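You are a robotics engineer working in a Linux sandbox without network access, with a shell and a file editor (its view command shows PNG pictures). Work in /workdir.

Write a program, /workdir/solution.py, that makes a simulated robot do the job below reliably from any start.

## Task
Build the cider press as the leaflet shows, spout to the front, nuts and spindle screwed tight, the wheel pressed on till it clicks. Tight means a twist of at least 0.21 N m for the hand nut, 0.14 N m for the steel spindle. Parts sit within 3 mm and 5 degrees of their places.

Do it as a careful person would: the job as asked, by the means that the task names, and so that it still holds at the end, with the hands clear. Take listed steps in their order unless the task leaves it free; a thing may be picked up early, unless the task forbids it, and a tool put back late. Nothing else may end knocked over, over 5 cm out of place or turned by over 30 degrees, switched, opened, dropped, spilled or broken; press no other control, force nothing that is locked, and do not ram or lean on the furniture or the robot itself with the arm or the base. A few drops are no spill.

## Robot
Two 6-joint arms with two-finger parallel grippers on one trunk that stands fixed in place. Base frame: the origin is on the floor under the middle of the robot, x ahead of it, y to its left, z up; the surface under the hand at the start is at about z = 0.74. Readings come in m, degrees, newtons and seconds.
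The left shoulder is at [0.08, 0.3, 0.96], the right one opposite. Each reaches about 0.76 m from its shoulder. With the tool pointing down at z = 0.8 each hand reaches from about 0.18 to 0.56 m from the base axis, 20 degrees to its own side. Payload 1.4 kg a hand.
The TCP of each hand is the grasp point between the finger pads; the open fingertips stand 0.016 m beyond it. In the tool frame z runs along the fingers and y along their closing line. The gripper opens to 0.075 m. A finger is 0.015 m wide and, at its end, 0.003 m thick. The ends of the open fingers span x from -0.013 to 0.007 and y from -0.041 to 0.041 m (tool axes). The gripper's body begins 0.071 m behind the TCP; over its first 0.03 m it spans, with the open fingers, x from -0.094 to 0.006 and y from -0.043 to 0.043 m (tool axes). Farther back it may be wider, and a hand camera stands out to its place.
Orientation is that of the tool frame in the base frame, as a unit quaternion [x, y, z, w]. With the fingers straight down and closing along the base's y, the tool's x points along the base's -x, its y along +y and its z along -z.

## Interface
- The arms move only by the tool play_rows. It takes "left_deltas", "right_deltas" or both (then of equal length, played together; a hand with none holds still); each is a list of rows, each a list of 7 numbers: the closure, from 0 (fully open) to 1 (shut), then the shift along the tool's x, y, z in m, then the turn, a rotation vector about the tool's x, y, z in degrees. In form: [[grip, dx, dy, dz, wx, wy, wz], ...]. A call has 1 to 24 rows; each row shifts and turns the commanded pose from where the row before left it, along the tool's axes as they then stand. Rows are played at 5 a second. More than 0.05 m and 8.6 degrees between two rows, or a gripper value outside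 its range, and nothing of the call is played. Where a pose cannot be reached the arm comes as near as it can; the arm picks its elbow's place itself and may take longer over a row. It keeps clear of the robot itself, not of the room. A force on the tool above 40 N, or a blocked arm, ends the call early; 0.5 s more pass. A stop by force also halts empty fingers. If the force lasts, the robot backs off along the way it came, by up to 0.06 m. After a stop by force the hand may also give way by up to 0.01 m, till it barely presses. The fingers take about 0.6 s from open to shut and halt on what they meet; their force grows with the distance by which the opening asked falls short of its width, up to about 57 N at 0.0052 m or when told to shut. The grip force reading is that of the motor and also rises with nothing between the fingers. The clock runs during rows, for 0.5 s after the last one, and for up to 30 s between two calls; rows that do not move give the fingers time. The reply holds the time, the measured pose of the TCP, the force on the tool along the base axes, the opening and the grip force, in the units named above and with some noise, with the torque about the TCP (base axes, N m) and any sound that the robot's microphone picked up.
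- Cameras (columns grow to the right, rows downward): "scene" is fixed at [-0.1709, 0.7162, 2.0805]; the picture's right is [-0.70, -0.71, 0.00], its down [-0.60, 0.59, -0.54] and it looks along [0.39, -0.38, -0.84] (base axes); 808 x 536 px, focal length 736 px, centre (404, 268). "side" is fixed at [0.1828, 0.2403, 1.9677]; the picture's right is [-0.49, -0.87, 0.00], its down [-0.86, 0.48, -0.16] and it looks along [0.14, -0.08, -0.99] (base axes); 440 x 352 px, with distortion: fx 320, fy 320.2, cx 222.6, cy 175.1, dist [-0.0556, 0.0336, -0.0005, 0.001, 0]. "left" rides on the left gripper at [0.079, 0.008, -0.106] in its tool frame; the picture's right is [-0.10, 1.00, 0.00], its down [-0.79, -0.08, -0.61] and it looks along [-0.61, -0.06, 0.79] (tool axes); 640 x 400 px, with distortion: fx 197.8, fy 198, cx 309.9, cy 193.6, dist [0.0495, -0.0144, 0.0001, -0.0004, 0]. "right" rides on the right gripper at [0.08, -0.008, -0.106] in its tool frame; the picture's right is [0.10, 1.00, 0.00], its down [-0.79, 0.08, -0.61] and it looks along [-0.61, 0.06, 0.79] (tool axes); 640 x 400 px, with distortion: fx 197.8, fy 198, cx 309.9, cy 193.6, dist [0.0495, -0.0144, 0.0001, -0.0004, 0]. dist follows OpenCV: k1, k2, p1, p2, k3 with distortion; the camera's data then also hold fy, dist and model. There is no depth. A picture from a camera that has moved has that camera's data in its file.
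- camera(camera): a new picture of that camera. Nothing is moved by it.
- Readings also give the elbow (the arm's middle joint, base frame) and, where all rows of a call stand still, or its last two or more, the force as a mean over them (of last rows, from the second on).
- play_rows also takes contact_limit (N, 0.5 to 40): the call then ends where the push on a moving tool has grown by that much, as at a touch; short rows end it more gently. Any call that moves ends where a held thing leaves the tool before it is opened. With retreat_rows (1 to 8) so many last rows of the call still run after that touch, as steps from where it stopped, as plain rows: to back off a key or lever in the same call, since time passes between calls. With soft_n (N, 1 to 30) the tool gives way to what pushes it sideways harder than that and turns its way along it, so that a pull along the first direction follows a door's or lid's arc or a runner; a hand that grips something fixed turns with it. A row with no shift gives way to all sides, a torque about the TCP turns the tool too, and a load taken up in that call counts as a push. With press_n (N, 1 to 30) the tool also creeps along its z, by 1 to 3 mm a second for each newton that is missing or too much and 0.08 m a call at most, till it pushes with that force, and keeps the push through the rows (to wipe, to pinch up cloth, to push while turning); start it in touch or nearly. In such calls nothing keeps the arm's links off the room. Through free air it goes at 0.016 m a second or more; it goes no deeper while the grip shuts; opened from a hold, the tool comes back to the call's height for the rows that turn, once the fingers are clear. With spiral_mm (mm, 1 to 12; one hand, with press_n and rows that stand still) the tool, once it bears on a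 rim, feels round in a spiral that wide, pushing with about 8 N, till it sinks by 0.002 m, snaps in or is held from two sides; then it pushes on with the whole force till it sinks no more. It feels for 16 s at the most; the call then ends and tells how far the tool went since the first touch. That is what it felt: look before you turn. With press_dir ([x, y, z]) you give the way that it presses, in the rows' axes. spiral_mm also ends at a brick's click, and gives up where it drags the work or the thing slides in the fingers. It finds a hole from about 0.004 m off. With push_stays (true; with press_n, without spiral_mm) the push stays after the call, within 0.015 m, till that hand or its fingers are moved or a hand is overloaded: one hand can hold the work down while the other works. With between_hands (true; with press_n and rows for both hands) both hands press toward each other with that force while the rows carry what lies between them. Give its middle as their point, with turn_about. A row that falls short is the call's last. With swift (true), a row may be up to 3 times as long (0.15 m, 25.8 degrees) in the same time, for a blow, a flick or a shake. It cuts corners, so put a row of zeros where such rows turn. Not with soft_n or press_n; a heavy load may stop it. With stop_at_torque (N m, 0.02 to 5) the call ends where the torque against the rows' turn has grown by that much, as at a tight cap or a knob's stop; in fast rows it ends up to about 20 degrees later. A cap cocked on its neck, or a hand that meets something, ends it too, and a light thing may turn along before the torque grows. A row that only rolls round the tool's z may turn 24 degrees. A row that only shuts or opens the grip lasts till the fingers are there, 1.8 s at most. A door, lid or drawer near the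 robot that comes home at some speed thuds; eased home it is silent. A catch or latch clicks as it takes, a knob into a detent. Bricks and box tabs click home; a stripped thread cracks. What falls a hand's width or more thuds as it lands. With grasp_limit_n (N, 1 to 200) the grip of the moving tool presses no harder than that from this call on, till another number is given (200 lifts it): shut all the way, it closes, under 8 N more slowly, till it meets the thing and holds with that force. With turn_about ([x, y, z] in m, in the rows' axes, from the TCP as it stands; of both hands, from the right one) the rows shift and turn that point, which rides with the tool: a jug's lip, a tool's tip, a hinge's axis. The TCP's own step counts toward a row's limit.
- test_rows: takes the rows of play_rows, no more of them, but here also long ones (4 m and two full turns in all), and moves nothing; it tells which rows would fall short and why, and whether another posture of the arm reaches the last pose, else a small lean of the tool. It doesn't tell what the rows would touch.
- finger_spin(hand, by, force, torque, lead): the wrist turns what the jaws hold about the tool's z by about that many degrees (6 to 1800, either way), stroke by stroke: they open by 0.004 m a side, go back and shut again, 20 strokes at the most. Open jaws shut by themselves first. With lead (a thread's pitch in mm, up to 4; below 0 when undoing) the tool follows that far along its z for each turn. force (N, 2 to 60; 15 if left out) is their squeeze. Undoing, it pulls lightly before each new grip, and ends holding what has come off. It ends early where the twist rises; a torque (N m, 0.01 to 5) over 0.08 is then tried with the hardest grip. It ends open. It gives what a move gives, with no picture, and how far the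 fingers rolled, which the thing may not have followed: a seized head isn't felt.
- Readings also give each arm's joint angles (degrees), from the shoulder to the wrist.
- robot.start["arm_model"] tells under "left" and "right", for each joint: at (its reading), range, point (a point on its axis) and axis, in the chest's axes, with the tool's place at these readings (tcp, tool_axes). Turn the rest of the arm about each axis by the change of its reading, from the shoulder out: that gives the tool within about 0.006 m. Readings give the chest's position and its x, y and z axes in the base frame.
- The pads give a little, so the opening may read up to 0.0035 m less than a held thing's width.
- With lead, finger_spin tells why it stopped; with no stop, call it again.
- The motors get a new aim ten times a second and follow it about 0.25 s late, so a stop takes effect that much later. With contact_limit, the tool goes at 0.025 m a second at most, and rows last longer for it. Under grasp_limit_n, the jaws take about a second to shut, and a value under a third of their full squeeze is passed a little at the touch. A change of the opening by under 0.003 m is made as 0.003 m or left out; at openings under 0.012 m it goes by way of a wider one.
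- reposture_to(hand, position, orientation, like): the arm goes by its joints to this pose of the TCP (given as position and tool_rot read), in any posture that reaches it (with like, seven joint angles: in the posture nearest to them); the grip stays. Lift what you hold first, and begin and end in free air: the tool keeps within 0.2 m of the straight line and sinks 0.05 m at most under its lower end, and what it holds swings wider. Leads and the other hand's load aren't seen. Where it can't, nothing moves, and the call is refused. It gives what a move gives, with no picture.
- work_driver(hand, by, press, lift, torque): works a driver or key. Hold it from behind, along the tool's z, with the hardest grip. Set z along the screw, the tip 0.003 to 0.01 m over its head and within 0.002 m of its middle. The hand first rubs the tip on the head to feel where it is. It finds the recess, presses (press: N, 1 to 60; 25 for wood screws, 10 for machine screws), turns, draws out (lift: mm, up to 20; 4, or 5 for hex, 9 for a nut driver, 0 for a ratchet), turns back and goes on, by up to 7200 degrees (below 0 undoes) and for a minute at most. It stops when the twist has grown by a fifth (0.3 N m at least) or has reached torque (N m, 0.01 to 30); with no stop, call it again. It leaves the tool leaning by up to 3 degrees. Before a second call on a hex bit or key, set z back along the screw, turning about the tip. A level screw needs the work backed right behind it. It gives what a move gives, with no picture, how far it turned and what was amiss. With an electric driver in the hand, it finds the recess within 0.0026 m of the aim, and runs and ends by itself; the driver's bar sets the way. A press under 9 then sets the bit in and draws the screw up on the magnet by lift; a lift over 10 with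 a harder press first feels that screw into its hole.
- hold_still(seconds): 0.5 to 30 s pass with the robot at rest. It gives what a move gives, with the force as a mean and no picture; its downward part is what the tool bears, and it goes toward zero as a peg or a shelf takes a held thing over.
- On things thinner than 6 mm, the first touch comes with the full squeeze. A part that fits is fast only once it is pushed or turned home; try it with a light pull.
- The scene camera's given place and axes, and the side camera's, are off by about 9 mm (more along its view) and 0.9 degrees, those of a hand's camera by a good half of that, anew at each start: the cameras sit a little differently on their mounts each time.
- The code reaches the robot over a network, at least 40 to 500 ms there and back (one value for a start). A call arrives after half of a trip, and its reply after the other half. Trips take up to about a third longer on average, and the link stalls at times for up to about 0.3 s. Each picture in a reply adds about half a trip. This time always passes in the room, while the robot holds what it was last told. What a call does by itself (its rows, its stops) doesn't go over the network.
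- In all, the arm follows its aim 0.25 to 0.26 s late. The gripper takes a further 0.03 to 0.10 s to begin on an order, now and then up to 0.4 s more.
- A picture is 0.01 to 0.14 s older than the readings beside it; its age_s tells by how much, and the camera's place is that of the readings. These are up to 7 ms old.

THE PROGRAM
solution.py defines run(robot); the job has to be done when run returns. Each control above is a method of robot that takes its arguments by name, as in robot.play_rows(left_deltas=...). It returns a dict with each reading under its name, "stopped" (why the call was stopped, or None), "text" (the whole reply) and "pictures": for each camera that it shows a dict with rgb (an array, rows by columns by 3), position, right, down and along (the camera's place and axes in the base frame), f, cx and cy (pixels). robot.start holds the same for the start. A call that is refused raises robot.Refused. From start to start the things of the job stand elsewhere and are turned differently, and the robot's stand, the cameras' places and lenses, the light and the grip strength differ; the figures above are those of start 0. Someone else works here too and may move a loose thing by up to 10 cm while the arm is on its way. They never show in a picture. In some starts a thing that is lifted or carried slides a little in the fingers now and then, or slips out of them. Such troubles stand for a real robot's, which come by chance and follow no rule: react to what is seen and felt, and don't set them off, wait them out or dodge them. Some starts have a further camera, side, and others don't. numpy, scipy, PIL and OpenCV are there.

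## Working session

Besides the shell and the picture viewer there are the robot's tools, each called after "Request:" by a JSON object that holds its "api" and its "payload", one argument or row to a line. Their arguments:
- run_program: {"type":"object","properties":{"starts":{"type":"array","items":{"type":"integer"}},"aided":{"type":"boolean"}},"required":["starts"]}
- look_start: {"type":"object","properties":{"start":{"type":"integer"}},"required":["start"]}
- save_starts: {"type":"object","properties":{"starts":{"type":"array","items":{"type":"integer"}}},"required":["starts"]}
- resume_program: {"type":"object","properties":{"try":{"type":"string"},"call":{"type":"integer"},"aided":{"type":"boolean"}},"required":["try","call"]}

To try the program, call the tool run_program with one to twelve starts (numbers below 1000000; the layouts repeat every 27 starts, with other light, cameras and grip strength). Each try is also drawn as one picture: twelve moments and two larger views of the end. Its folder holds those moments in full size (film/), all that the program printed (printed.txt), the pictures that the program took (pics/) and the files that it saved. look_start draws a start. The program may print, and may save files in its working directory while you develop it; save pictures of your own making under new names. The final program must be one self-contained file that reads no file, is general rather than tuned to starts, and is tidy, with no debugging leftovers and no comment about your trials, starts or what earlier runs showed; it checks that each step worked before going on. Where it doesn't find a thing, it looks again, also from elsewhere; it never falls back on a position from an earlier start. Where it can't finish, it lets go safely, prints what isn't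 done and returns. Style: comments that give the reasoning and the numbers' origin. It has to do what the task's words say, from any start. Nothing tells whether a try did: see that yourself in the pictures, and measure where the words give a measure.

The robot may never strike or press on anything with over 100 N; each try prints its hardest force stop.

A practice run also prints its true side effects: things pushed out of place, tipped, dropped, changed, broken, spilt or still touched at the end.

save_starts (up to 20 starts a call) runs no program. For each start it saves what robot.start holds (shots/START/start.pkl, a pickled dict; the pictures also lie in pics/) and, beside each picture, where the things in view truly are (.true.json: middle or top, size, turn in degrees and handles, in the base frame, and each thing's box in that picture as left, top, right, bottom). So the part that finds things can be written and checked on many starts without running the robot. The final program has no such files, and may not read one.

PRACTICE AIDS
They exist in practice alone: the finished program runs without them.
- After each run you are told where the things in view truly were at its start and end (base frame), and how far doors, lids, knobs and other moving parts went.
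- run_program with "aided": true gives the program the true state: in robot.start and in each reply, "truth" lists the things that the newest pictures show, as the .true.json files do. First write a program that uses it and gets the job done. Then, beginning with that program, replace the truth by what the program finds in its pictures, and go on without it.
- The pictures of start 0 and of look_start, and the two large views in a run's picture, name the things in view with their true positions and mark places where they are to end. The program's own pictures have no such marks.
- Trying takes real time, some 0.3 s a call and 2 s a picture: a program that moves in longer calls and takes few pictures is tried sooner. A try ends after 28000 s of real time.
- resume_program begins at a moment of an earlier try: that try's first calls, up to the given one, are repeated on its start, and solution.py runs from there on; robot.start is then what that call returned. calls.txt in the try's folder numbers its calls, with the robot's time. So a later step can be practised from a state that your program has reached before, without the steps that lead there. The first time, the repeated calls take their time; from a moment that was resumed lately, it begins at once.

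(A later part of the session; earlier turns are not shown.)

```bash
cd /workdir/dev/src; cat 60_world.py 65_search.py
```

```text
# --------------------------------------------------------------------------------------
# What is believed about arms and things: one Kalman filter, fed with the edges in pictures.
# --------------------------------------------------------------------------------------

# How far a thing's pose may be off, as a step along and about upright axes through its middle.
SEEN_FROM_AFAR = (0.005, 0.005, 0.0001, 0.05, 0.05, 5)
ROLLING = (0.005, 0.005, 0.003, 8, 8, 8)
NUDGED = (0.002, 0.002, 0, 0, 0, 1.5)
SET_DOWN = (0.002, 0.002, 0.0001, 0.05, 0.05, 3)
CREEP = np.array([0.0004, 0.0004, 0, 0, 0, 0.2])
ASKEW = (0.002, 0.002, 0.003, 2, 2, 2)
SEATED = (0.0006, 0.0006, 0.0004, 0.5, 0.5, 0.8)
# The same in the tool's axes, once gripped and from one look to the next.  The pads keep a part square to
# the closing line, but it can slide and swing between them.
GRIPPED = np.array([0.001, 0.0003, 0.001, 0.6, 2.5, 0.6])
SLIDE = np.array([0.001, 0.0001, 0.001, 0.15, 2.5, 0.15])
# The same in its own axes for a stave that leans in a slot, and for the pan, whose turn only its spout tells.
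LEANING = np.array([0.0003, 0.0003, 0, 3, 1, 0.5])
SPUN = np.array([0, 0, 0, 0, 0, 4])
# What a single picture gets wrong about any shape, however many edge points it has.
FIT_ERROR = np.diag(np.array([0.00015, 0.00015, 0.00015, 0.08, 0.08, 0.08]) ** 2)


def spread_of(pose):
    """How far off a thing may be that was found at this pose.  One that does not lie flat may lean in any way."""
    return SEEN_FROM_AFAR if abs(pose[2, 2]) > 0.99 else ROLLING


class Thing:
    """A thing with its pose, which is given in the tool's axes while an arm holds it."""

    def __init__(self, kind, slot):
        self.kind, self.slot, self.pose, self.holder, self.on = kind, slot, None, None, None
        self.seated, self.lost, self.fallen = False, False, False
        # How many points of its outline the last picture should show, and the share that it did show.
        self.points, self.match = 0, 0.0
        # In how many pictures running it should have been plain to see, and was not.
        self.misses = 0
        # The share that bears its pose out.  Steel on the grey table shows the fewest edges.
        self.least = 0.35 if kind.shape.stuff[0] == STEEL else 0.45

    def place(self):
        return self.pose if self.holder is None else self.holder.tool() @ self.pose

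    def middle(self):
        return apply(self.place(), self.kind.shape.middle)

    def confirmed(self):
        return self.points > 0 and self.match > self.least

    def carrier(self):
        """What is moved when this thing is: a stave in the rack goes with the rack."""
        return self.on if self.on is not None and self.on.kind is RACK else self


class Shot:
    """A hand camera's picture with the robot as it stood."""

    def __init__(self, arm, other):
        # A move of either arm brings the readings of both.
        newest = max(arm.reply, other.reply, key=lambda reply: reply["t"])
        for each in (arm, other):
            if each.reply is not newest:
                each.note(newest)
        self.arm, self.joints, self.width = arm, arm.joints, round(arm.width / MM)
        self.picture = Picture(arm.robot.camera(camera=arm.hand)["pictures"][arm.hand])
        self.other = other.outline()

    def aim(self):
        """Bring the picture's pose up to date with the calibration.  Returns the robot as a scene."""
        self.picture.pose = self.arm.camera(self.joints)
        return [(hand_shape(self.width), self.arm.tool(self.joints))] + self.other


class World:
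    def __init__(self, arms):
        self.arms, self.things, self.rng = arms, [], np.random.default_rng(0)
        self.slots = dict(zip(arms, np.arange(2 * len(ERROR_SPREAD)).reshape(2, -1)))
        self.cov = np.diag(np.tile(ERROR_SPREAD, 2) ** 2)
        self.last_joints = {arm: arm.joints for arm in arms}

    def other(self, arm):
        return self.arms[1 - self.arms.index(arm)]

    def all_of(self, kind):
        return [thing for thing in self.things if thing.kind is kind]

    def scene(self, without=()):
        return [(thing.kind.shape, thing.place()) for thing in self.things if thing not in without]

    def add(self, kind, pose, spread, on=None):
        self.things.append(Thing(kind, np.arange(6) + len(self.cov)))
        self.cov = np.pad(self.cov, (0, 6))
        self.put(self.things[-1], pose, spread, on=on)
        return self.things[-1]

    def riders(self, thing):
        """All that sits on a thing, and what sits on that."""
        return [rider for each in self.things if each.on is thing for rider in (each, *self.riders(each))]

    def put(self, thing, pose, spread, holder=None, on=None):
        """Start afresh with a thing's pose: lying, held by an arm, or sitting on another thing."""
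        carried = {each: inverse(thing.pose) @ each.pose for each in self.things if each.on is thing}
        if thing.holder is not None:
            thing.holder.held = None
        if holder is not None:
            holder.held = thing
        thing.pose, thing.holder, thing.on = pose, holder, on
        carry, source = (np.zeros((6, 6)), thing) if on is None else (carry_step(inverse(pose) @ on.pose), on)
        self.cov[thing.slot] = carry @ self.cov[source.slot]
        self.cov[:, thing.slot] = self.cov[:, source.slot] @ carry.T
        for each in carried:
            each.on = None
        self.loosen(thing, spread)
        for each, relative in carried.items() if thing.kind is RACK else ():
            self.put(each, pose @ relative, SEATED, on=thing)

    def loosen(self, thing, spread):
        """Allow for a thing having moved: a held one about the TCP, a lying one about its middle, with its riders."""
        about, all_moved = np.eye(4) if thing.holder is not None else shift(*thing.middle()), [thing, *self.riders(thing)]
        carry = np.vstack([carry_step(inverse(each.pose) @ about) * spread for each in all_moved])
        slots = np.concatenate([each.slot for each in all_moved])
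        self.cov[np.ix_(slots, slots)] += carry @ carry.T

    def loosen_about_foot(self, thing, spread):
        """The same by a step in the thing's own axes."""
        self.cov[thing.slot, thing.slot] += spread ** 2

    def tie(self, thing, on, off, spread):
        """Take in that a thing sits on another, within `spread` of a place from which it seems to be `off`."""
        tie = np.zeros((6, len(self.cov)))
        tie[:, thing.slot], tie[:, on.slot] = np.eye(6), -carry_step(inverse(thing.pose) @ on.pose)
        gain = self.cov @ tie.T @ np.linalg.inv(tie @ self.cov @ tie.T + np.diag(spread) ** 2)
        self._change(-gain @ off)
        self.cov -= gain @ tie @ self.cov

    def anchor(self, thing):
        """From now on measure all places from this fixed thing, since a common error of all does no harm."""
        tie = self.cov[:, thing.slot]
        self.cov -= tie @ np.linalg.solve(tie[thing.slot] + np.diag(np.repeat([1e-9, 1e-4], 3)), tie.T)

    def _forget(self, arm, errors, kept):
        slot = self.slots[arm][errors]
        arm.errors[errors] *= kept
        self.cov[slot] *= np.reshape(kept, (-1, 1))
        self.cov[:, slot] *= kept
        self.cov[slot, slot] += (1 - kept ** 2) * ERROR_SPREAD[errors] ** 2

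    def _wander(self, arm, joints):
        """The unexplained rest of an arm's error is forgotten over about 15 degrees of travel, its play sooner."""
        turns = np.abs(joints - self.last_joints[arm])
        kept = np.exp(-(size(turns) + 0.3) / 15)
        self._forget(arm, WANDER, kept)
        self._forget(arm, LOOSE, 0.9 * kept * np.exp(-turns / 1.5))
        self.last_joints[arm] = joints

    def _drift(self, arm, place, joints):
        """How each error of an arm moves its tool or camera, as steps in the base frame."""
        nudges = np.vstack([0 * ERROR_SPREAD, np.diag(ERROR_SPREAD * 0.01)])
        poses = place(np.tile(joints, (len(nudges), 1)), arm.errors + nudges)
        drift = np.zeros((6, len(self.cov)))
        drift[:, self.slots[arm]] = to_step(poses[1:] @ inverse(poses[0])).T / (ERROR_SPREAD * 0.01)
        return drift

    def _ties(self, shot):
        """For each thing, and last for the fingers: how the filter's numbers move it against the camera."""
        camera = self._drift(shot.arm, shot.arm.camera, shot.joints)
        tools = {arm: self._drift(arm, arm.tool, shot.joints if arm is shot.arm else arm.joints) for arm in self.arms}
        ties = []
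        for thing in self.things:
            ties.append(carry_step(inverse(thing.place())) @ (tools.get(thing.holder, 0) - camera))
            ties[-1][:, thing.slot] += np.eye(6)
        return ties + [carry_step(inverse(shot.arm.tool(shot.joints))) @ (tools[shot.arm] - camera)]

    def _change(self, change):
        for arm in self.arms:
            arm.errors = arm.errors + change[self.slots[arm]]
        for thing in self.things:
            thing.pose = thing.pose @ from_step(change[thing.slot])

    def steer(self, shot, base):
        """Match the base's plate by its colour while an arm is still too far off for edges.

        Poses are drawn from what the filter allows, then again and again from round the best of them.
        Returns whether wood was found within the plate's outline and none beside it.
        """
        picture, robot = shot.picture, shot.aim()
        picture.balance(robot)
        wood = (2 * picture.likeness(WOOD) - 1) * picture.uncovered(robot)
        view, points, signs = inverse(picture.pose) @ base.pose, [], []
        for inward in (-25, -12, -4, 4, 12, 40):
            corners = oblong(inward - PLATE[0], PLATE[0] - inward, inward - PLATE[1], PLATE[1] - inward) * MM
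            for one, other in zip(corners, np.roll(corners, 1, 0)):
                # A side that faces the camera ends at the table, the others at the plate's top.
                height = PLATE_TOP * MM * ((inverse(view)[:2, 3] - one) @ (one + other) < 0)
                points += [(*point, height) for point in np.linspace(one, other, 8, endpoint=False)]
                signs += [np.sign(inward)] * 8
        tie = self._ties(shot)[self.things.index(base)]
        allowed = tie @ self.cov @ tie.T
        best = self.rng.multivariate_normal(np.zeros(6), allowed, 100)
        for _ in range(12):
            steps = self.rng.multivariate_normal(best.mean(0), 1.7 * np.cov(best.T), 1000)
            pixels = picture.pixels(apply(view @ from_step(steps), points))
            shown = picture.sample(pixels, wood) * picture.inside(pixels) * signs
            score = shown.mean(1) - 0.004 * (steps @ np.linalg.inv(allowed) * steps).sum(1)
            best = steps[np.argsort(-score)[:80]]
        if score.max() < 0.55:
            return False
        rough = 2 * np.cov(best.T) + np.diag(np.array([0.001, 0.001, 0.001, 0.3, 0.3, 0.3]) ** 2)
        self._change(self.cov @ tie.T @ np.linalg.solve(allowed + rough, best.mean(0)))
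        return True

    def _match(self, shot, index, tie, wider=1):
        allowed = wider ** 2 * (1.5 * tie @ self.cov @ tie.T + 4 * FIT_ERROR)
        return Match(shot.picture, self.scene() + shot.aim(), index, allowed, self.rng)

    def _match_again(self, shot, index, tie, match):
        """Search wider where a poor match may have a plain cause, and keep what is found only if it is clearly better.

        The base cannot move, so the arm has; a held part may have slid in the fingers; a stave may lean in its slot.
        """
        thing, before, loose = self.things[index], self.cov, self.slots[shot.arm][WANDER.start:]
        for wider in (3, 8) if thing.holder is not None else (3,) * (thing.kind in (BASE, STAVE)):
            self.cov = before.copy()
            if thing.holder is not None:
                self.loosen(thing, wider * SLIDE)
            elif thing.kind is STAVE:
                self.loosen_about_foot(thing, LEANING)
            again = self._match(shot, index, tie, wider if thing.kind is BASE else 1)
            if again.points > 20 and again.share > max(match.share + 0.15, thing.least + 0.25):
                self.cov[loose, loose] += 4 * ERROR_SPREAD[WANDER.start:] ** 2 * (thing.kind is BASE)
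                return again
        self.cov = before
        return match

    def _fit_error(self, shot, thing):
        """What a picture gets wrong about a thing.

        Only its size tells the distance of a thing that rides with the camera.  Blur makes that a few tenths of a
        millimetre wrong, and alike in every picture, so it counts as ten times that.
        """
        sight = np.r_[thing.kind.shape.middle - apply(inverse(thing.place()), shot.picture.pose[:3, 3]), 0, 0, 0]
        return FIT_ERROR + np.outer(sight, sight) * (0.003 / thing.kind.shape.radius) ** 2 * (thing.holder is shot.arm)

    def _correct(self, tie, match, error):
        gain = match.gain(self.cov, tie, error)
        self._change(gain @ match.pull)
        self.cov -= gain @ match.firm @ tie @ self.cov
        self.cov = (self.cov + self.cov.T) / 2

    def absorb(self, shot):
        """Correct arms and things by a picture, the plainest first.  What it does not bear out is left as it is."""
        arm, other = shot.arm, self.other(shot.arm)
        self._wander(arm, shot.joints)
        self._wander(other, other.joints)
        shot.picture.balance(self.scene() + shot.aim())
        ties = self._ties(shot)
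        fingers = self._match(shot, len(self.things), ties[-1])
        if fingers.share > 0.6:
            self._correct(ties[-1], fingers, 9 * FIT_ERROR)
        sizes = [thing.kind.shape.radius / size(thing.middle() - shot.picture.pose[:3, 3]) for thing in self.things]
        for index in sorted(range(len(sizes)), key=lambda k: -sizes[k] * self.things[k].least ** 6):
            thing = self.things[index]
            if sizes[index] < 0.05:
                thing.points = 0
                continue
            match = self._match(shot, index, ties[index])
            if match.points > (30 if thing.holder is None else 20) and match.share < 0.8:
                match = self._match_again(shot, index, ties[index], match)
            thing.points, thing.match = match.points, match.share
            if thing.confirmed():
                self._correct(ties[index], match, self._fit_error(shot, thing))
                thing.misses = 0
            elif match.points > 50 and match.share < 0.3:
                thing.misses += 1
        shot.aim()

    def look(self, arm):
        shot = Shot(arm, self.other(arm))
        self.absorb(shot)
        return shot
# --------------------------------------------------------------------------------------
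# Finding things anywhere on the table, from pictures laid out as if seen from above.
# --------------------------------------------------------------------------------------

CELL = 0.003
# A chart reaches this far beyond where things are sought: half the beam and its surroundings.
RIM = 0.165


def pattern(shape, rest):
    """Points to know a lying shape by: on its upper edges (with their directions), within it, and beside it."""
    corners = apply(rest, shape.corners)
    x, y = np.meshgrid(*(np.arange(corners[:, k].min() - 0.012, corners[:, k].max() + 0.012, 0.0015) for k in (0, 1)),
                       indexing="ij")
    above = shift(z=TABLE_Z + 4)
    rays = unit(np.stack([x, y, np.full(x.shape, -4.0)], -1).reshape(-1, 3))
    depth = first_hits(above, rays, [(shape, moved(rest, TABLE_Z * UP))])[0]
    height = np.maximum(4 + depth * rays[:, 2], 0).reshape(x.shape).astype(np.float32)
    top = cv2.dilate(height, np.ones((3, 3)))
    slope = [cv2.GaussianBlur(part, (0, 0), 1) for part in np.gradient(height)]
    brink = (top - height > 0.0035) & (np.hypot(*slope) > 0.0005)
    beside = (cv2.dilate(height, np.ones((13, 13))) > 0.002) & (cv2.dilate(height, np.ones((7, 7))) < 0.002)
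    rng = np.random.default_rng(0)

    def some(mask, count, *columns):
        return rng.permutation(np.stack([column[mask] for column in columns], 1))[:count]

    within = rng.permutation(apply(rest, shape.cloud))[:20]
    return (some(brink, 130, x, y, top, np.degrees(np.arctan2(slope[1], slope[0]))),
            np.vstack([some(cv2.erode(height, np.ones((3, 3))) > 0.002, 40, x, y, height), within]),
            some(beside, 50, x, y, np.minimum(cv2.dilate(height, np.ones((13, 13))), 0.03) / 2))


def propped(shape, pose, scene):
    """A lying shape that pokes into other things, tipped up about its far end till it rests on them."""
    points = apply(pose, shape.cloud)
    inside = gaps_to(points, scene, 0.001) < -0.001
    if inside.any():
        end = points[size(points - points[inside].mean(0)).argmax()]
        axis = unit(np.cross(points[inside].mean(0) - end, UP))
        for angle in range(2, 50, 2):
            tipping = shift(*end) @ from_step(np.r_[0, 0, 0, angle * axis]) @ shift(*-end)
            if gaps_to(apply(tipping, points), scene, 0.001).min() > -0.001:
                return tipping @ pose
    return pose


class Chart:
    """A stretch of table as several pictures show it, at any height.  Known things are left blank."""

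    def __init__(self, shots, known, middle, half):
        self.x, self.y = (np.arange(middle[k] - half[k] - RIM, middle[k] + half[k] + RIM, CELL) for k in (0, 1))
        self.shots, self.levels = shots, {}
        self.sources = [(shot.picture, shot.picture.uncovered(known + shot.aim())) for shot in shots]

    def level(self, stuff, height):
        """At this height: how much each cell looks like the stuff, and the edges there as a doubled angle."""
        height = round(height / 0.005) * 0.005 if height < 0.035 else round(height / 0.015) * 0.015
        if (stuff, height) not in self.levels:
            sums, total = 0, 0.15
            x, y = np.meshgrid(self.x[::4], self.y[::4], indexing="ij")
            for picture, uncovered in self.sources:
                seen = apply(inverse(picture.pose), np.stack([x, y, np.full(x.shape, TABLE_Z + height)], -1))
                coarse = np.dstack([picture.pixels(seen), (0.3 / size(seen)) ** 3 * (seen[..., 2] > 0.05)])
                fine = cv2.warpAffine(coarse.astype(np.float32), np.eye(2, 3) * 4, (len(self.y), len(self.x)))
                weight = fine[..., 2] * picture.inside(fine[..., :2]) * picture.sample(fine[..., :2], uncovered)
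                look = picture.sample(fine[..., :2], picture.likeness(stuff))
                along_x, along_y = (cv2.Sobel(look, -1, k, 1 - k) / 4 for k in (0, 1))
                square = along_x ** 2 + along_y ** 2
                edges = np.stack([along_x ** 2 - along_y ** 2, 2 * along_x * along_y]) / (square + 0.08)
                sums = sums + weight * np.vstack([[square / (square + 0.15) if stuff == STEEL else look], edges])
                total = total + weight
            self.levels[stuff, height] = sums / total
        return self.levels[stuff, height]

    def scores(self, shape, rest, yaws):
        """For each yaw, how well a shape that lies in this way matches with its origin at each cell."""
        brink, within, beside = pattern(shape, rest)
        rim = int(RIM / CELL)
        for yaw in yaws:
            score = 0
            for points, share in ((brink, None), (within, 1), (beside, -1)):
                for point, (i, j) in zip(points, np.round(apply(turn_z(yaw), points[:, :3])[:, :2] / CELL).astype(int)):
                    layers = self.level(shape.stuff[0], point[2])[:, rim + i:i - rim, rim + j:j - rim]
                    if share is None:
                        angle = np.radians(2 * (point[3] + yaw))
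                        score += layers[1] * float(np.cos(angle) / len(points))
                        score += layers[2] * float(np.sin(angle) / len(points))
                    else:
                        score += layers[0] * (share / len(points))
            yield score

    def ranking(self, kind, rests, known):
        """Poses at which a kind of thing may lie, the best match first, off the places that known things take up."""
        rim = int(RIM / CELL)
        cells = np.stack(np.meshgrid(self.x, self.y, TABLE_Z, indexing="ij"), -1)[:, :, 0]
        props = gaps_to(cells.reshape(-1, 3) + 0.005 * UP, known, 0.01).reshape(cells.shape[:2]) < 0.01
        cells, sought, poses = cells[rim:-rim, rim:-rim], BOWL if kind is PAN else kind, []
        left, which = -np.inf, 0
        for rest in rests:
            period = 360 / sought.turns if rest[2, 2] > 0.99 else 360
            # From one yaw to the next the thing's far end moves by about three cells.
            count = 1 if period <= 360 / ROUND else int(np.ceil(period * kind.shape.radius / 0.5))
            yaws = np.arange(count) * period / count
            for yaw, score in zip(yaws, self.scores(sought.shape, rest, yaws)):
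                poses.append(turn_z(yaw) @ rest)
                if kind is SPINDLE and rest is not kind.rests[0]:
                    # It can lean so steeply only with its collar on something.
                    i, j = np.round(apply(poses[-1], kind.grips[0].pose[:3, 3])[:2] / CELL).astype(int)
                    score = score - ~props[rim + i:i - rim, rim + j:j - rim]
                left, which = np.maximum(left, score), np.where(score > left, len(poses) - 1, which)
        middles = cells + apply(np.array(poses), [kind.shape.middle])[which, 0] * [1, 1, 0]
        for shape, pose in known:
            left -= (np.abs(apply(inverse(pose), middles) - shape.middle) < 0.7 * shape.half)[..., :2].all(-1) \
                * (size(middles - apply(pose, shape.middle)) < shape.radius + 0.03) * (shape is not BASE.shape)
        while True:
            cell = np.unravel_index(left.argmax(), left.shape)
            pose = poses[which[cell]]
            if kind is PAN:
                # The spout is too small a part of the pan to be matched with the rest.
                yaws = np.arange(0, 360, 3)
                pose = turn_z(yaws[np.argmax([spout[cell] for spout in self.scores(SPOUT.shape, kind.rests[0], yaws)])])
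            pose = moved(pose, cells[cell])
            yield propped(kind.shape, pose, known) if kind is SPINDLE else pose
            left = left - (size(middles - middles[cell]) < 0.012 + 0.1 * kind.shape.radius)

    def try_out(self, kind, pose, known, rng):
        """Fit a guess to the edges in the nearest pictures: the share of its outline that they bear out, and the pose."""
        middle = apply(pose, kind.shape.middle)
        carry = carry_step(inverse(pose) @ shift(*middle)) * spread_of(pose)
        cov, error, borne, points = carry @ carry.T, 25 * FIT_ERROR, 0, 20
        shots = [shot for shot in self.shots if shot.picture.inside(shot.picture.pixels(apply(inverse(shot.picture.pose), middle)))]
        shots = sorted(shots, key=lambda shot: size(shot.picture.pose[:3, 3] - middle))[:6]
        for k, shot in enumerate(2 * shots):
            match = Match(shot.picture, [(kind.shape, pose)] + known + shot.aim(), 0, 1.5 * cov + error, rng)
            if match.share > 0.35:
                gain = match.gain(cov, np.eye(6), error)
                pose, cov = pose @ from_step(gain @ match.pull), cov - gain @ match.firm @ cov
            if k >= len(shots):
                borne, points = borne + match.share * match.points, points + match.points
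        sunk = gaps_to(apply(pose, kind.shape.cloud), known, 0.001).min() < -0.005
        return borne / points * (not sunk), pose

    def likely(self, kind, rests, known, rng):
        """Where a kind of thing may lie: pairs of share and pose, the best first.  The chart alone is easily misled."""
        guesses, least = [], 4 if len(rests) > 1 else 1
        for pose in itertools.islice(self.ranking(kind, rests, known), 20 if kind is SPINDLE else 8):
            guesses.append(self.try_out(kind, pose, known, rng))
            if len(guesses) >= least and max(share for share, _ in guesses) > 0.75:
                break
        return sorted(guesses, key=lambda guess: -guess[0])
```

```bash
cd /workdir/dev/src; cat 30_parts.py 50_arm.py
```

```text
# --------------------------------------------------------------------------------------
# The parts.  Sizes are in mm, fitted to the parts' edges in close pictures.  A part's frame
# lies in the middle of its underside, with z up as it sits in the press.
# --------------------------------------------------------------------------------------


class Grip:
    """Two opposite faces to hold a part by: their middle, the closing line (its y), width and free gap.

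    The fingertips reach `past` that middle.  A grip `in_passing` only serves to hand the part on.
    """

    def __init__(self, middle, axes, width, gap=7, cost=0.0, past=7.5, in_passing=False):
        self.pose, self.depth = shift(*np.array(middle) * MM) @ axes, (FINGER[0, 0] - past) * MM
        self.width, self.opening, self.cost, self.in_passing = width * MM, (width + 2 * gap) * MM, cost, in_passing


class Kind:
    """What is known of a kind of part.

    `turns` is how many times in a full turn it looks alike.  `rests` are the poses in which it lies on
    the table at first, the usual one foremost, and `falls` those in which it may land.  `mass` is in kg, weighed in the hand.
    """

    def __init__(self, name, solids, turns, grips=(), rests=(np.eye(4),), falls=(), mass=0.0, rise=25):
        self.name, self.shape, self.turns, self.grips, self.mass = name, Shape(solids), turns, grips, mass
        self.rise = rise * MM
        self.alike = turn_z(np.arange(turns) * 360 / turns)
        self.rests, self.falls = ([moved(pose, -UP * apply(pose, self.shape.corners)[:, 2].min()) for pose in poses]
                                  for poses in (rests, falls))


ROUND = 24
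PLATE, PLATE_TOP, ROD_Y, SHOULDER_Z, ROD_TOP = (112, 148), 22, 122, 165.5, 204.8
PAN_FLOOR, BOSS_TOP, SLOT_FLOOR, RING_TOP, STAVE_TOP, RAM_TOP, BEAM_TOP = 3.6, 12, 4, 20, 100, 115.6, 22
ACROSS_X, ACROSS_Y, ACROSS_Z = turn_z(90), np.eye(4), turn_x(90)


def base_solids():
    solids = board(*PLATE, PLATE_TOP, 2)
    for side in (1, -1):
        solids += rod(8, PLATE_TOP, SHOULDER_Z, STEEL, shift(0, side * ROD_Y))
        solids += turned([(3.6, SHOULDER_Z), (3.6, ROD_TOP - 1.4), (2.4, ROD_TOP)], STEEL, shift(0, side * ROD_Y), 12)
        solids += turned([(5, PLATE_TOP), (5, 34.7), (2.9, 38.1)], BLACK, shift(-104.5, side * 19.5), 12)
        for x in (73, -73):
            solids += turned([(7, PLATE_TOP), (7, 25.7), (4.2, 31)], BLACK, shift(x, side * 73), 12)
    return solids


def ring_solids():
    inner, slot_in, slot_out, outer = 50.5, 54.8, 66, 70.4
    solids = []
    for low, high, top in ((inner, slot_in, RING_TOP), (slot_in, slot_out, SLOT_FLOOR), (slot_out, outer, RING_TOP)):
        solids += wall([(low, high, 0), (low, high, top)], BLACK)
    end = np.array([[slot_in, 20.3], [slot_out, 20.3], polygon(8, slot_out)[0]])
    between = np.vstack([end, (end[1::-1] * [1, -1]) @ turn_z(45)[:2, :2].T])
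    return solids + [solid(between, SLOT_FLOOR, RING_TOP, BLACK, turn_z(45 * k))[0] for k in range(8)]


def stave_solids(at=np.eye(4)):
    levels = ((17.5, 2.5, 0), (20, 5, 2.5), (20, 5, 93.5), (20, 3.5, STAVE_TOP))
    return stack([(oblong(-x, x, -y, y), z) for x, y, z in levels], WOOD, at)


def rack_with(slots, turns):
    return Kind("rack of staves", RACK.shape.solids + [stave_solids(slot)[0] for slot in slots], turns)


def beam_solids():
    solids = solid(oblong(-138, 138, -16, 16), 0, BEAM_TOP, RED)
    for x, radius in ((-ROD_Y, 4), (0, 5.9), (ROD_Y, 4)):
        solids += rod(radius, -0.05, BEAM_TOP + 0.05, BLACK, shift(x), 12)
    return solids


def wheel_solids():
    solids = hoop(35, 44, 9, RED, 24) + turned([(13, 0), (13, 22.6), (12.3, 23.3)], RED)
    return solids + [solid(oblong(10, 36, -3.8, 3.8), 1, 7.2, RED, turn_z(60 * k))[0] for k in range(6)]


BASE = Kind("base", base_solids(), 1)
RACK = Kind("rack", solid(oblong(-112, 112, -46, 46), 0, 29.5, WOOD), 2)
CUP = Kind("cup", rod(28.2, 0, 7, WOOD) + rod(14, 7, 49, WOOD) + rod(8, 48.5, 49.1, HIDDEN), ROUND)
BOWL = Kind("bowl", hoop(92.3, 94.8, 23, STEEL, 48) + rod(92.7, 0, PAN_FLOOR, STEEL, sides=24)
            + stack([(polygon(8, r), z) for r, z in ((49.6, PAN_FLOOR), (49.6, 8), (47.3, BOSS_TOP))], STEEL), 8)
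SPOUT = Kind("spout", [solid(oblong(-127.7, -94, *across), *upward, STEEL)[0] for across, upward in
                       (((-12.8, 12.8), (0, 3)), ((-12.8, -10.3), (3, 13)), ((10.3, 12.8), (3, 13)))], 1,
             [Grip((-122, 0, 7), ACROSS_Y, 25.6, 5, past=6)])
PAN = Kind("pan", BOWL.shape.solids + SPOUT.shape.solids, 1, mass=0.24,
           grips=[Grip(apply(turn_z(a), (93.6, 0, 16)), turn_z(a + 90), 2.2, 8) for a in range(-150, 151, 15)])
# In the pan the ring is held higher up, where the inner finger stays over the pan's boss.
RING = Kind("ring", ring_solids(), 8, falls=[turn_x(180)], mass=0.12,
            grips=[Grip((60.4, 0, 16), ACROSS_X, 20, 5), Grip((60.4, 0, 18), ACROSS_X, 20, 5, cost=3, past=4.5)])
# A stave that goes in beside others is held so high up that the fingers pass over them.
STAVE = Kind("stave", stave_solids(), 2, rests=[turn_x(90)], mass=0.025, rise=32,
             grips=[Grip((0, 0, z), ACROSS_Y, 10, cost=cost) for z, cost in ((86, 0), (93, 0.8), (55, 1))]
             + [Grip((0, 0, 88), ACROSS_X, 40, 3.5, cost=1), Grip((0, 0, 55), ACROSS_X, 40, 3.5, cost=2),
                Grip((0, 0, 96), ACROSS_X, 40, 3, cost=2, past=4.5), Grip((0, 0, 99), ACROSS_X, 40, 3, cost=3.5, past=3.5)])
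RACK_SLOTS = [shift(x, y, 8) for x in (-81, -27, 27, 81) for y in (-25, 25)]
FULL_RACK = rack_with(RACK_SLOTS, 2)
HOOP = Kind("hoop", wall([(50.4, 71.6, 0), (50.4, 71.6, 15.8), (52.1, 69.9, 17.5)], RED), 8,
            [Grip((61, 0, 12), ACROSS_X, 21.2)], mass=0.12)
RAM = Kind("ram", rod(48.5, 0, 14.8, WOOD, sides=32) + rod(14, 14.8, 107.5, WOOD) + rod(14.2, 107.5, RAM_TOP, STEEL), ROUND,
           [Grip((0, 0, 102), ACROSS_Y, 28, 8)], falls=[turn_y(108.8)], mass=0.12)
BEAM = Kind("beam", beam_solids(), 2, falls=[turn_x(90)], mass=0.39,
            grips=[Grip((x, 0, 12.5), ACROSS_Y, 32, cost=abs(x) / 50) for x in (0, -30, 30)]
            + [Grip((x, 0, 11), ACROSS_Z, 22, 5, cost=abs(x) / 50) for x in (-18, 18, -45, 45)])
NUT = Kind("nut", rod(9.3, 0, 5.8, BLACK) + solid(polygon(8, 14.8), 5.8, 18.4, BLACK), 8,
           [Grip((0, 0, 13.5), ACROSS_X, 29.6, 8)], falls=[turn_y(90), turn_y(180)], mass=0.025)
SPINDLE = Kind("spindle", turned([(4.3, 0), (5.7, 1.5), (5.7, 50)], STEEL, sides=12) + solid(polygon(6, 13), 50, 64.5, STEEL)
               + rod(4.2, 64.5, 78.3, STEEL, sides=12), 6,
               [Grip((0, 0, 57), ACROSS_X, 26, 9), Grip((0, 0, 57), ACROSS_Y, 30, 6, cost=0.5)]
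               + [Grip((0, 0, 40), turn_z(a), 11.4, 5, cost=1.0, past=4.5) for a in (0, 15, 30, 45)],
               turn_y(np.array([-81, -56])), mass=0.11)
WHEEL = Kind("wheel", wheel_solids(), 6, falls=[turn_y(156), turn_y(180)], mass=0.13,
             grips=[Grip((0, 0, 19), turn_z(a), 26) for a in (0, 15, 30, 45)]
             + [Grip(apply(turn_z(30), (39.5, 0, 7)), turn_z(120), 9, 4, cost=1, past=4, in_passing=True)])
# --------------------------------------------------------------------------------------
# An arm: where it truly is, and how to get it somewhere in spite of its soft, sticky joints.
# --------------------------------------------------------------------------------------

# Each joint pulls like a spring toward its command, in N m a degree (measured against a fixed rod).
STIFFNESS = np.radians([80.0, 80, 80, 10, 10, 10])
# A reading leads its link by up to so many degrees, on the side of the motor's torque (readings against the
# motion seen in pictures).  It shows only in the first joint, which bears no weight.
PLAY = np.array([0.14, 0, 0, 0, 0, 0])
# By how many degrees a command has to lead each joint (measured in free moves), and how much that may differ:
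# a sag, its growth for each N m of weight, the friction against the way of the move, and its growth.  The
# last two are a further sag and friction that hold only near the present posture.
USUAL_DRAG = np.pad([(0, 0, 0.6, 0), (0, -0.02, 0.35, 0.12), (0.1, -0.02, 0.38, 0.11),
                     (0, -0.08, 0.62, 0.35), (0, 0, 0.9, 0.4), (0, 0, 0.94, 0.4)], ((0, 0), (0, 2)))
DRAG_SPREAD = np.array([(0.08, 0, 0.15, 0, 0.08, 0.07), (0.2, 0.03, 0.15, 0.025, 0.17, 0.12), (0.2, 0.04, 0.15, 0.03, 0.17, 0.1)]
                       + [(0.15, 0.15, 0.2, 0.15, 0.17, 0.1)] * 3)

# What the readings do not know, each with six numbers, and how large it is to be expected: the joints'
# zeros, their bending in degrees a N m, the place of the shoulder, the camera's seat on the hand, a small
# rest that wanders with the posture, and what each joint's last move has left of its play.
ZEROS, BENDING, STAND, MOUNT, WANDER, LOOSE = (slice(k, k + 6) for k in range(0, 36, 6))
USUAL_ERRORS = np.r_[np.zeros(6), 0.06, 0.03, 0.03, 0.15, 0.15, 0.1, np.zeros(24)]
ERROR_SPREAD = np.r_[np.full(6, 2.0), 0.001, 0.05, 0.05, 0.2, 0.2, 0.15, 0.009, 0.009, 0.009, 0.7, 0.7, 0.01,
                     0.0032, 0.0032, 0.0065, 0.6, 0.6, 0.6, 0.0006, 0.0006, 0.0006, 0.14, 0.14, 0.14,
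                     0.07, 0.03, 0.03, 0.08, 0.1, 0.08]


class Trouble(Exception):
    """A step did not go as planned; the text says what was seen."""


class NoWay(Trouble):
    """No move was found that does a step, which trying again will hardly change."""


class BadHold(Trouble):
    """A part is held in a way in which it does not get to its place."""


def droop(hand, joints, mass, middle):
    """How far a command has to stand off the tool to bear a mass with its middle at this point."""
    links = frames(hand, joints)
    wound = frames(hand, joints + joint_torques(links, middle, 9.81 * mass * UP) / STIFFNESS)
    return size((wound[-1] - links[-1])[..., :3, 3])


class Arm:
    def __init__(self, robot, hand):
        self.robot, self.hand = robot, hand
        self.errors = USUAL_ERRORS.copy()
        self.drag, self.drag_cov = USUAL_DRAG.copy(), DRAG_SPREAD[:, :, None] ** 2 * np.eye(6)
        self.held, self.grip, self.opening, self.sounds = None, None, WIDEST, ""
        self.command = np.zeros(6)
        # Till the table has been looked over, the hand stays above the rods, the tallest things on it.
        self.floor = TABLE_Z + ROD_TOP * MM
        self.note(robot.start)
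        self.mount = inverse(self.read) @ Picture(robot.start["pictures"][hand]).pose
        self.command = self.joints = joints_for(hand, self.read)

    # ---- Where the arm is.

    def note(self, reply):
        self.read = pose_of(Rotation.from_quat(reply[self.hand + "_tool_rot"]), reply[self.hand + "_position"])
        motors = joints_for(self.hand, self.read)
        self.joints = motors - PLAY * np.tanh((self.command - motors) / 0.12)
        self.width, self.reply = reply[self.hand + "_width"], reply
        self.sounds += str(reply.get("heard", ""))

    def is_empty(self):
        """Whether the fingers have shut on nothing.  The pan's rim, the thinnest thing, still reads over a millimetre."""
        return self.width < 0.0005

    def cargo(self):
        """The held part's shape with its pose in the tool's axes, or None."""
        return self.held and (self.held.kind.shape, self.held.pose)

    def load(self, links):
        """Joint torques that carry the held part."""
        if self.held is None:
            return 0.0
        middle = (links[-1] @ self.held.pose @ (*self.held.kind.shape.middle, 1))[..., :3]
        return joint_torques(links, middle, 9.81 * self.held.kind.mass * UP)

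    def _bent(self, joints, errors):
        links = frames(self.hand, joints)
        return errors[..., ZEROS] + errors[..., LOOSE] + errors[..., BENDING] * (own_weight(links) - self.load(links))

    def _stand(self, errors):
        return shoulder(self.hand) @ from_step(errors[..., STAND]) @ inverse(shoulder(self.hand))

    def links(self, joints=None, errors=None):
        """True poses of the links and, last, of the tool."""
        joints, errors = self.joints if joints is None else joints, self.errors if errors is None else errors
        stand = self._stand(errors)
        links = [stand @ link for link in frames(self.hand, joints + self._bent(joints, errors))]
        return links[:-1] + [links[-1] @ from_step(errors[..., WANDER])]

    def tool(self, joints=None, errors=None):
        return self.links(joints, errors)[-1]

    def camera(self, joints=None, errors=None):
        errors = self.errors if errors is None else errors
        return self.tool(joints, errors) @ self.mount @ from_step(errors[..., MOUNT])

    def joints_to(self, tool):
        """Readings at which the tool truly has this pose."""
        true = joints_for(self.hand, inverse(self._stand(self.errors)) @ tool @ inverse(from_step(self.errors[WANDER])))
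        return true - self._bent(true - self.errors[ZEROS], self.errors)

    def outline(self, joints=None, width=None):
        """The arm as a scene, to keep clear of and to hide what lies behind it."""
        links = self.links(joints)
        blobs = [part for middle, radius in zip(balls_at(links) / MM, BALLS[:, 4])
                 for part in rod(radius, -radius, radius, HIDDEN, shift(*middle), sides=6)]
        return [(hand_shape(round((width or self.width) / MM)), links[-1]), (Shape(blobs), np.eye(4))]

    # ---- Moving.

    def pin(self, pose=None):
        """Make the command known.  Rows only add to it, and it is changed unreported where they fall short."""
        pose = frames(self.hand, self.command)[-1] if pose is None else pose
        try:
            reply = self.robot.reposture_to(hand=self.hand, position=pose[:3, 3].tolist(),
                                            orientation=Rotation.from_matrix(pose[:3, :3]).as_quat().tolist(),
                                            like=list(self.reply[self.hand + "_joint angles"]))
        except self.robot.Refused:
            return
        self.command = joints_for(self.hand, pose)
        self.note(reply)

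    def halt(self):
        """Stay where the arm has got to, and go on bearing what it holds."""
        self.pin(frames(self.hand, self.rest(self.joints))[-1])

    def play(self, commands, openings=None, **options):
        """Send joint commands as rows, split where they would pass the limits of a row."""
        rows = []
        for command, opening in zip(commands, openings or itertools.repeat(self.opening)):
            command = np.clip(command, np.maximum(LOW, [-180, -180, STRAIGHT + 3, -180, -180, -180]), HIGH)
            for count in itertools.count(1):
                poses = frames(self.hand, np.linspace(self.command, command, count + 1))[-1]
                steps = to_step(inverse(poses[:-1]) @ poses[1:])
                if size(steps[:, :3]).max() < 0.049 and size(steps[:, 3:]).max() < 8.5:
                    break
            rows += [[1 - opening / WIDEST, *step] for step in steps.tolist()]
            self.command, self.opening = command, opening
        for chunk in np.array_split(rows, -(-len(rows) // 24)):
            reply = self.robot.play_rows(**{self.hand + "_deltas": chunk.tolist()}, **options)
            self.note(reply)
            if reply["stopped"]:
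                self.halt()
                raise Trouble(f"the {self.hand} arm was stopped: {reply['stopped']}")

    def _drag_terms(self, joints, way):
        links = frames(self.hand, joints)
        weight = own_weight(links) - self.load(links)
        return np.stack(np.broadcast_arrays(1.0, weight, way, way * np.abs(weight), 1.0, way), -1)

    def aim(self, joints, way=0, press=0.0, along=-UP, at=(0, 0, PAD)):
        """Command that moves each joint the given way to these angles, or with way 0 holds it there.

        To press with some newtons at a point of the tool, each joint is wound up by its own share; else the wrist
        would just give way.
        """
        links = frames(self.hand, joints)
        point = (links[-1] @ (*at, 1))[..., :3]
        wound = self.load(links) + joint_torques(links, point, np.asarray(press)[..., None, None] * along)
        return joints + (self._drag_terms(joints, way) * self.drag).sum(-1) + wound / STIFFNESS

    def rest(self, joints, press=0.0):
        """Command to end a call with at these angles.

        The robot takes itself for blocked where that stands 0.06 m off the tool, so a heavy part is left partly to friction.
        """
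        links = frames(self.hand, joints)
        off = size((frames(self.hand, self.aim(joints, 0, press))[-1] - links[-1])[:3, 3])
        return self.aim(joints, -np.sign(self.load(links)) * np.clip((off - 0.042) / 0.02, 0, 0.7), press)

    def _leave_posture(self, degrees):
        kept = np.r_[np.ones(4), np.full(2, np.exp(-degrees / 40 - 0.03))]
        self.drag = self.drag * kept
        self.drag_cov = self.drag_cov * np.outer(kept, kept) + DRAG_SPREAD[:, :, None] ** 2 * np.diag(1 - kept ** 2)

    def _learn(self, way, short):
        """Correct the drag of the joints that went some way and fell short by this much; a Kalman step for each."""
        terms = self._drag_terms(self.joints, way) * np.abs(way)[:, None]
        tie = np.einsum("jab,jb->ja", self.drag_cov, terms)
        # With the elbow nearly straight the robot does not follow its rows joint by joint.
        scatter = 0.22 * (1 + (24 / max(self.joints[2] - STRAIGHT, 1)) ** 4)
        gain = tie / ((tie * terms).sum(1, keepdims=True) + scatter ** 2)
        self.drag = self.drag + gain * np.clip(short, -0.6, 0.6)[:, None]
        self.drag_cov = self.drag_cov - gain[:, :, None] * tie[:, None]

    def _rows_through(self, stops, pace):
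        """Joint angles for each row on the way through these postures, easing in and out."""
        stops = np.vstack([self.joints, stops])
        tools = frames(self.hand, stops)[-1]
        turns = np.abs(np.diff(stops, axis=0))
        length = np.maximum.reduce([size(np.diff(tools[:, :3, 3], axis=0)) / 0.04, turns[:, :3].max(1) / 5.5,
                                    size(to_step(inverse(tools[:-1]) @ tools[1:])[:, 3:]) / 7, turns.max(1) / 8])
        reached = np.r_[0, np.cumsum(length / pace + 1e-6)]
        count = int(reached[-1] + 1 + min(reached[-1], 1.5))
        speed = np.minimum(np.minimum(np.arange(count) + 1.5, count - np.arange(count)), 2.5)
        return np.stack([np.interp(np.cumsum(speed) / speed.sum() * reached[-1], reached, joint) for joint in stops.T], 1)

    def follow(self, stops, pace=1.0, free=True, opening=None, urge=0.0, press=0.0):
        """Go through these postures and rest at the last.  In free air, learn from what is missing there."""
        path, start = self._rows_through(stops, pace), self.joints
        change = np.diff(np.vstack([start, path]), axis=0)
        ways = np.sign(change) * (np.abs(change) > 0.004)
        self._leave_posture(np.abs(change).sum())
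        commands = self.aim(path, ways, press) + urge * ways
        self.opening = self.opening if opening is None else opening
        # The last command stands for two more rows, in which the arm catches up.
        rows = np.minimum(np.arange(len(path) + 2), len(path) - 1)
        for call in np.array_split(rows, 1 + len(rows) // 22):
            self.play([*commands[call], self.rest(path[call[-1]], press)])
        if free:
            # How far each joint went since it last turned round.
            run = np.abs(change * np.cumprod(ways[::-1] == ways[-1], 0)[::-1]).sum(0)
            went = (run > 1) | ((self.joints - start) * ways[-1] > 0.12) & (len(stops) == 1)
            self._learn(ways[-1] * went, path[-1] + urge * ways[-1] - self.joints)

    def line(self, tool, start=None):
        """Postures on a straight way of the tool to this pose."""
        start = self.tool() if start is None else start
        step = to_step(inverse(start) @ tool)
        count = 1 + int(size(step[:3]) / 0.012 + size(step[3:]) / 6)
        return self.joints_to(start @ from_step(step * np.linspace(0, 1, count + 1)[1:, None]))

    def slopes(self, point, joints=None):
        """How a degree of each joint shifts a point of the tool."""
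        links = self.links(joints)
        axes, places = joint_axes(links)
        return np.radians(np.cross(axes, apply(links[-1], point) - places)).T

    def raised(self, tool, point, height):
        """The tool's pose once the shoulder alone has lifted a point of it by this height."""
        joints = self.joints_to(tool)
        return self.tool(joints + height / self.slopes(point, joints)[2, 1] * (np.arange(6) == 1))

    def toward(self, tool, point, within, slack, lenience):
        """The posture that brings a point of the tool near enough to where this pose has it.

        Any joint that moves stops up to a quarter of a degree off, so as few as can be are moved.  The
        wrist stays where it is when it is near, and the large joints make up for it.  The shoulder stays
        if it would change the height by less than `slack`.  All these limits grow with `lenience`.
        """
        within, slack, near = within * lenience, slack * lenience, np.array([0, 0, 0, 0.7, 0.6, 0.5]) * min(lenience ** 3, 3)
        goal = self.joints_to(tool)
        slopes = self.slopes(point, goal)
        change = np.where(np.abs(goal - self.joints) < near, self.joints - goal, 0)
        change[:3] = -np.linalg.solve(slopes[:, :3], slopes @ change)
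        wanted = goal + change - self.joints
        # What a turn of the elbow does across the shoulder's arc; along it the shoulder makes up for it.
        along = slopes[:, 1] @ slopes[:, 2] / size(slopes[:, 1]) ** 2
        if abs(wanted[2]) * size(slopes[:, 2] - along * slopes[:, 1]) < within:
            wanted[1:3] = wanted[1] + along * wanted[2], 0
        wanted[:2] *= np.abs(wanted[:2]) * size(slopes.T[:2]) > (within, slack)
        return self.joints + wanted

    def settle(self, tool, within, point=(0, 0, 0), slack=None, tries=6, free=True, lenience=1.0):
        """Correct till a point of the tool is near enough.  Returns whether the arm had to move."""
        urge = np.zeros(6)
        for done in range(tries):
            start = self.joints
            goal = self.toward(tool, point, within, slack or within, lenience + 0.1 * done)
            if (goal == start).all():
                return done > 0
            self.follow([goal], free=free, urge=urge)
            # It takes more to break a joint loose than to keep it going.
            urge = (urge + 0.15) * (np.abs(self.joints - start) < np.minimum(0.4 * np.abs(goal - start), 0.12))
        return True

    def push(self, forces, joints=None):
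        """Press down by these forces, one for each row, and come to rest without any."""
        joints = self.joints if joints is None else joints
        self.play([*self.aim(np.tile(joints, (len(forces), 1)), 0, forces), self.rest(joints)])

    def set_fingers(self, opening, **options):
        """Open or shut at rest.  The last row gives the fingers time to arrive."""
        self.play([self.rest(self.joints)] * 3, [self.opening, opening, opening], **options)
```

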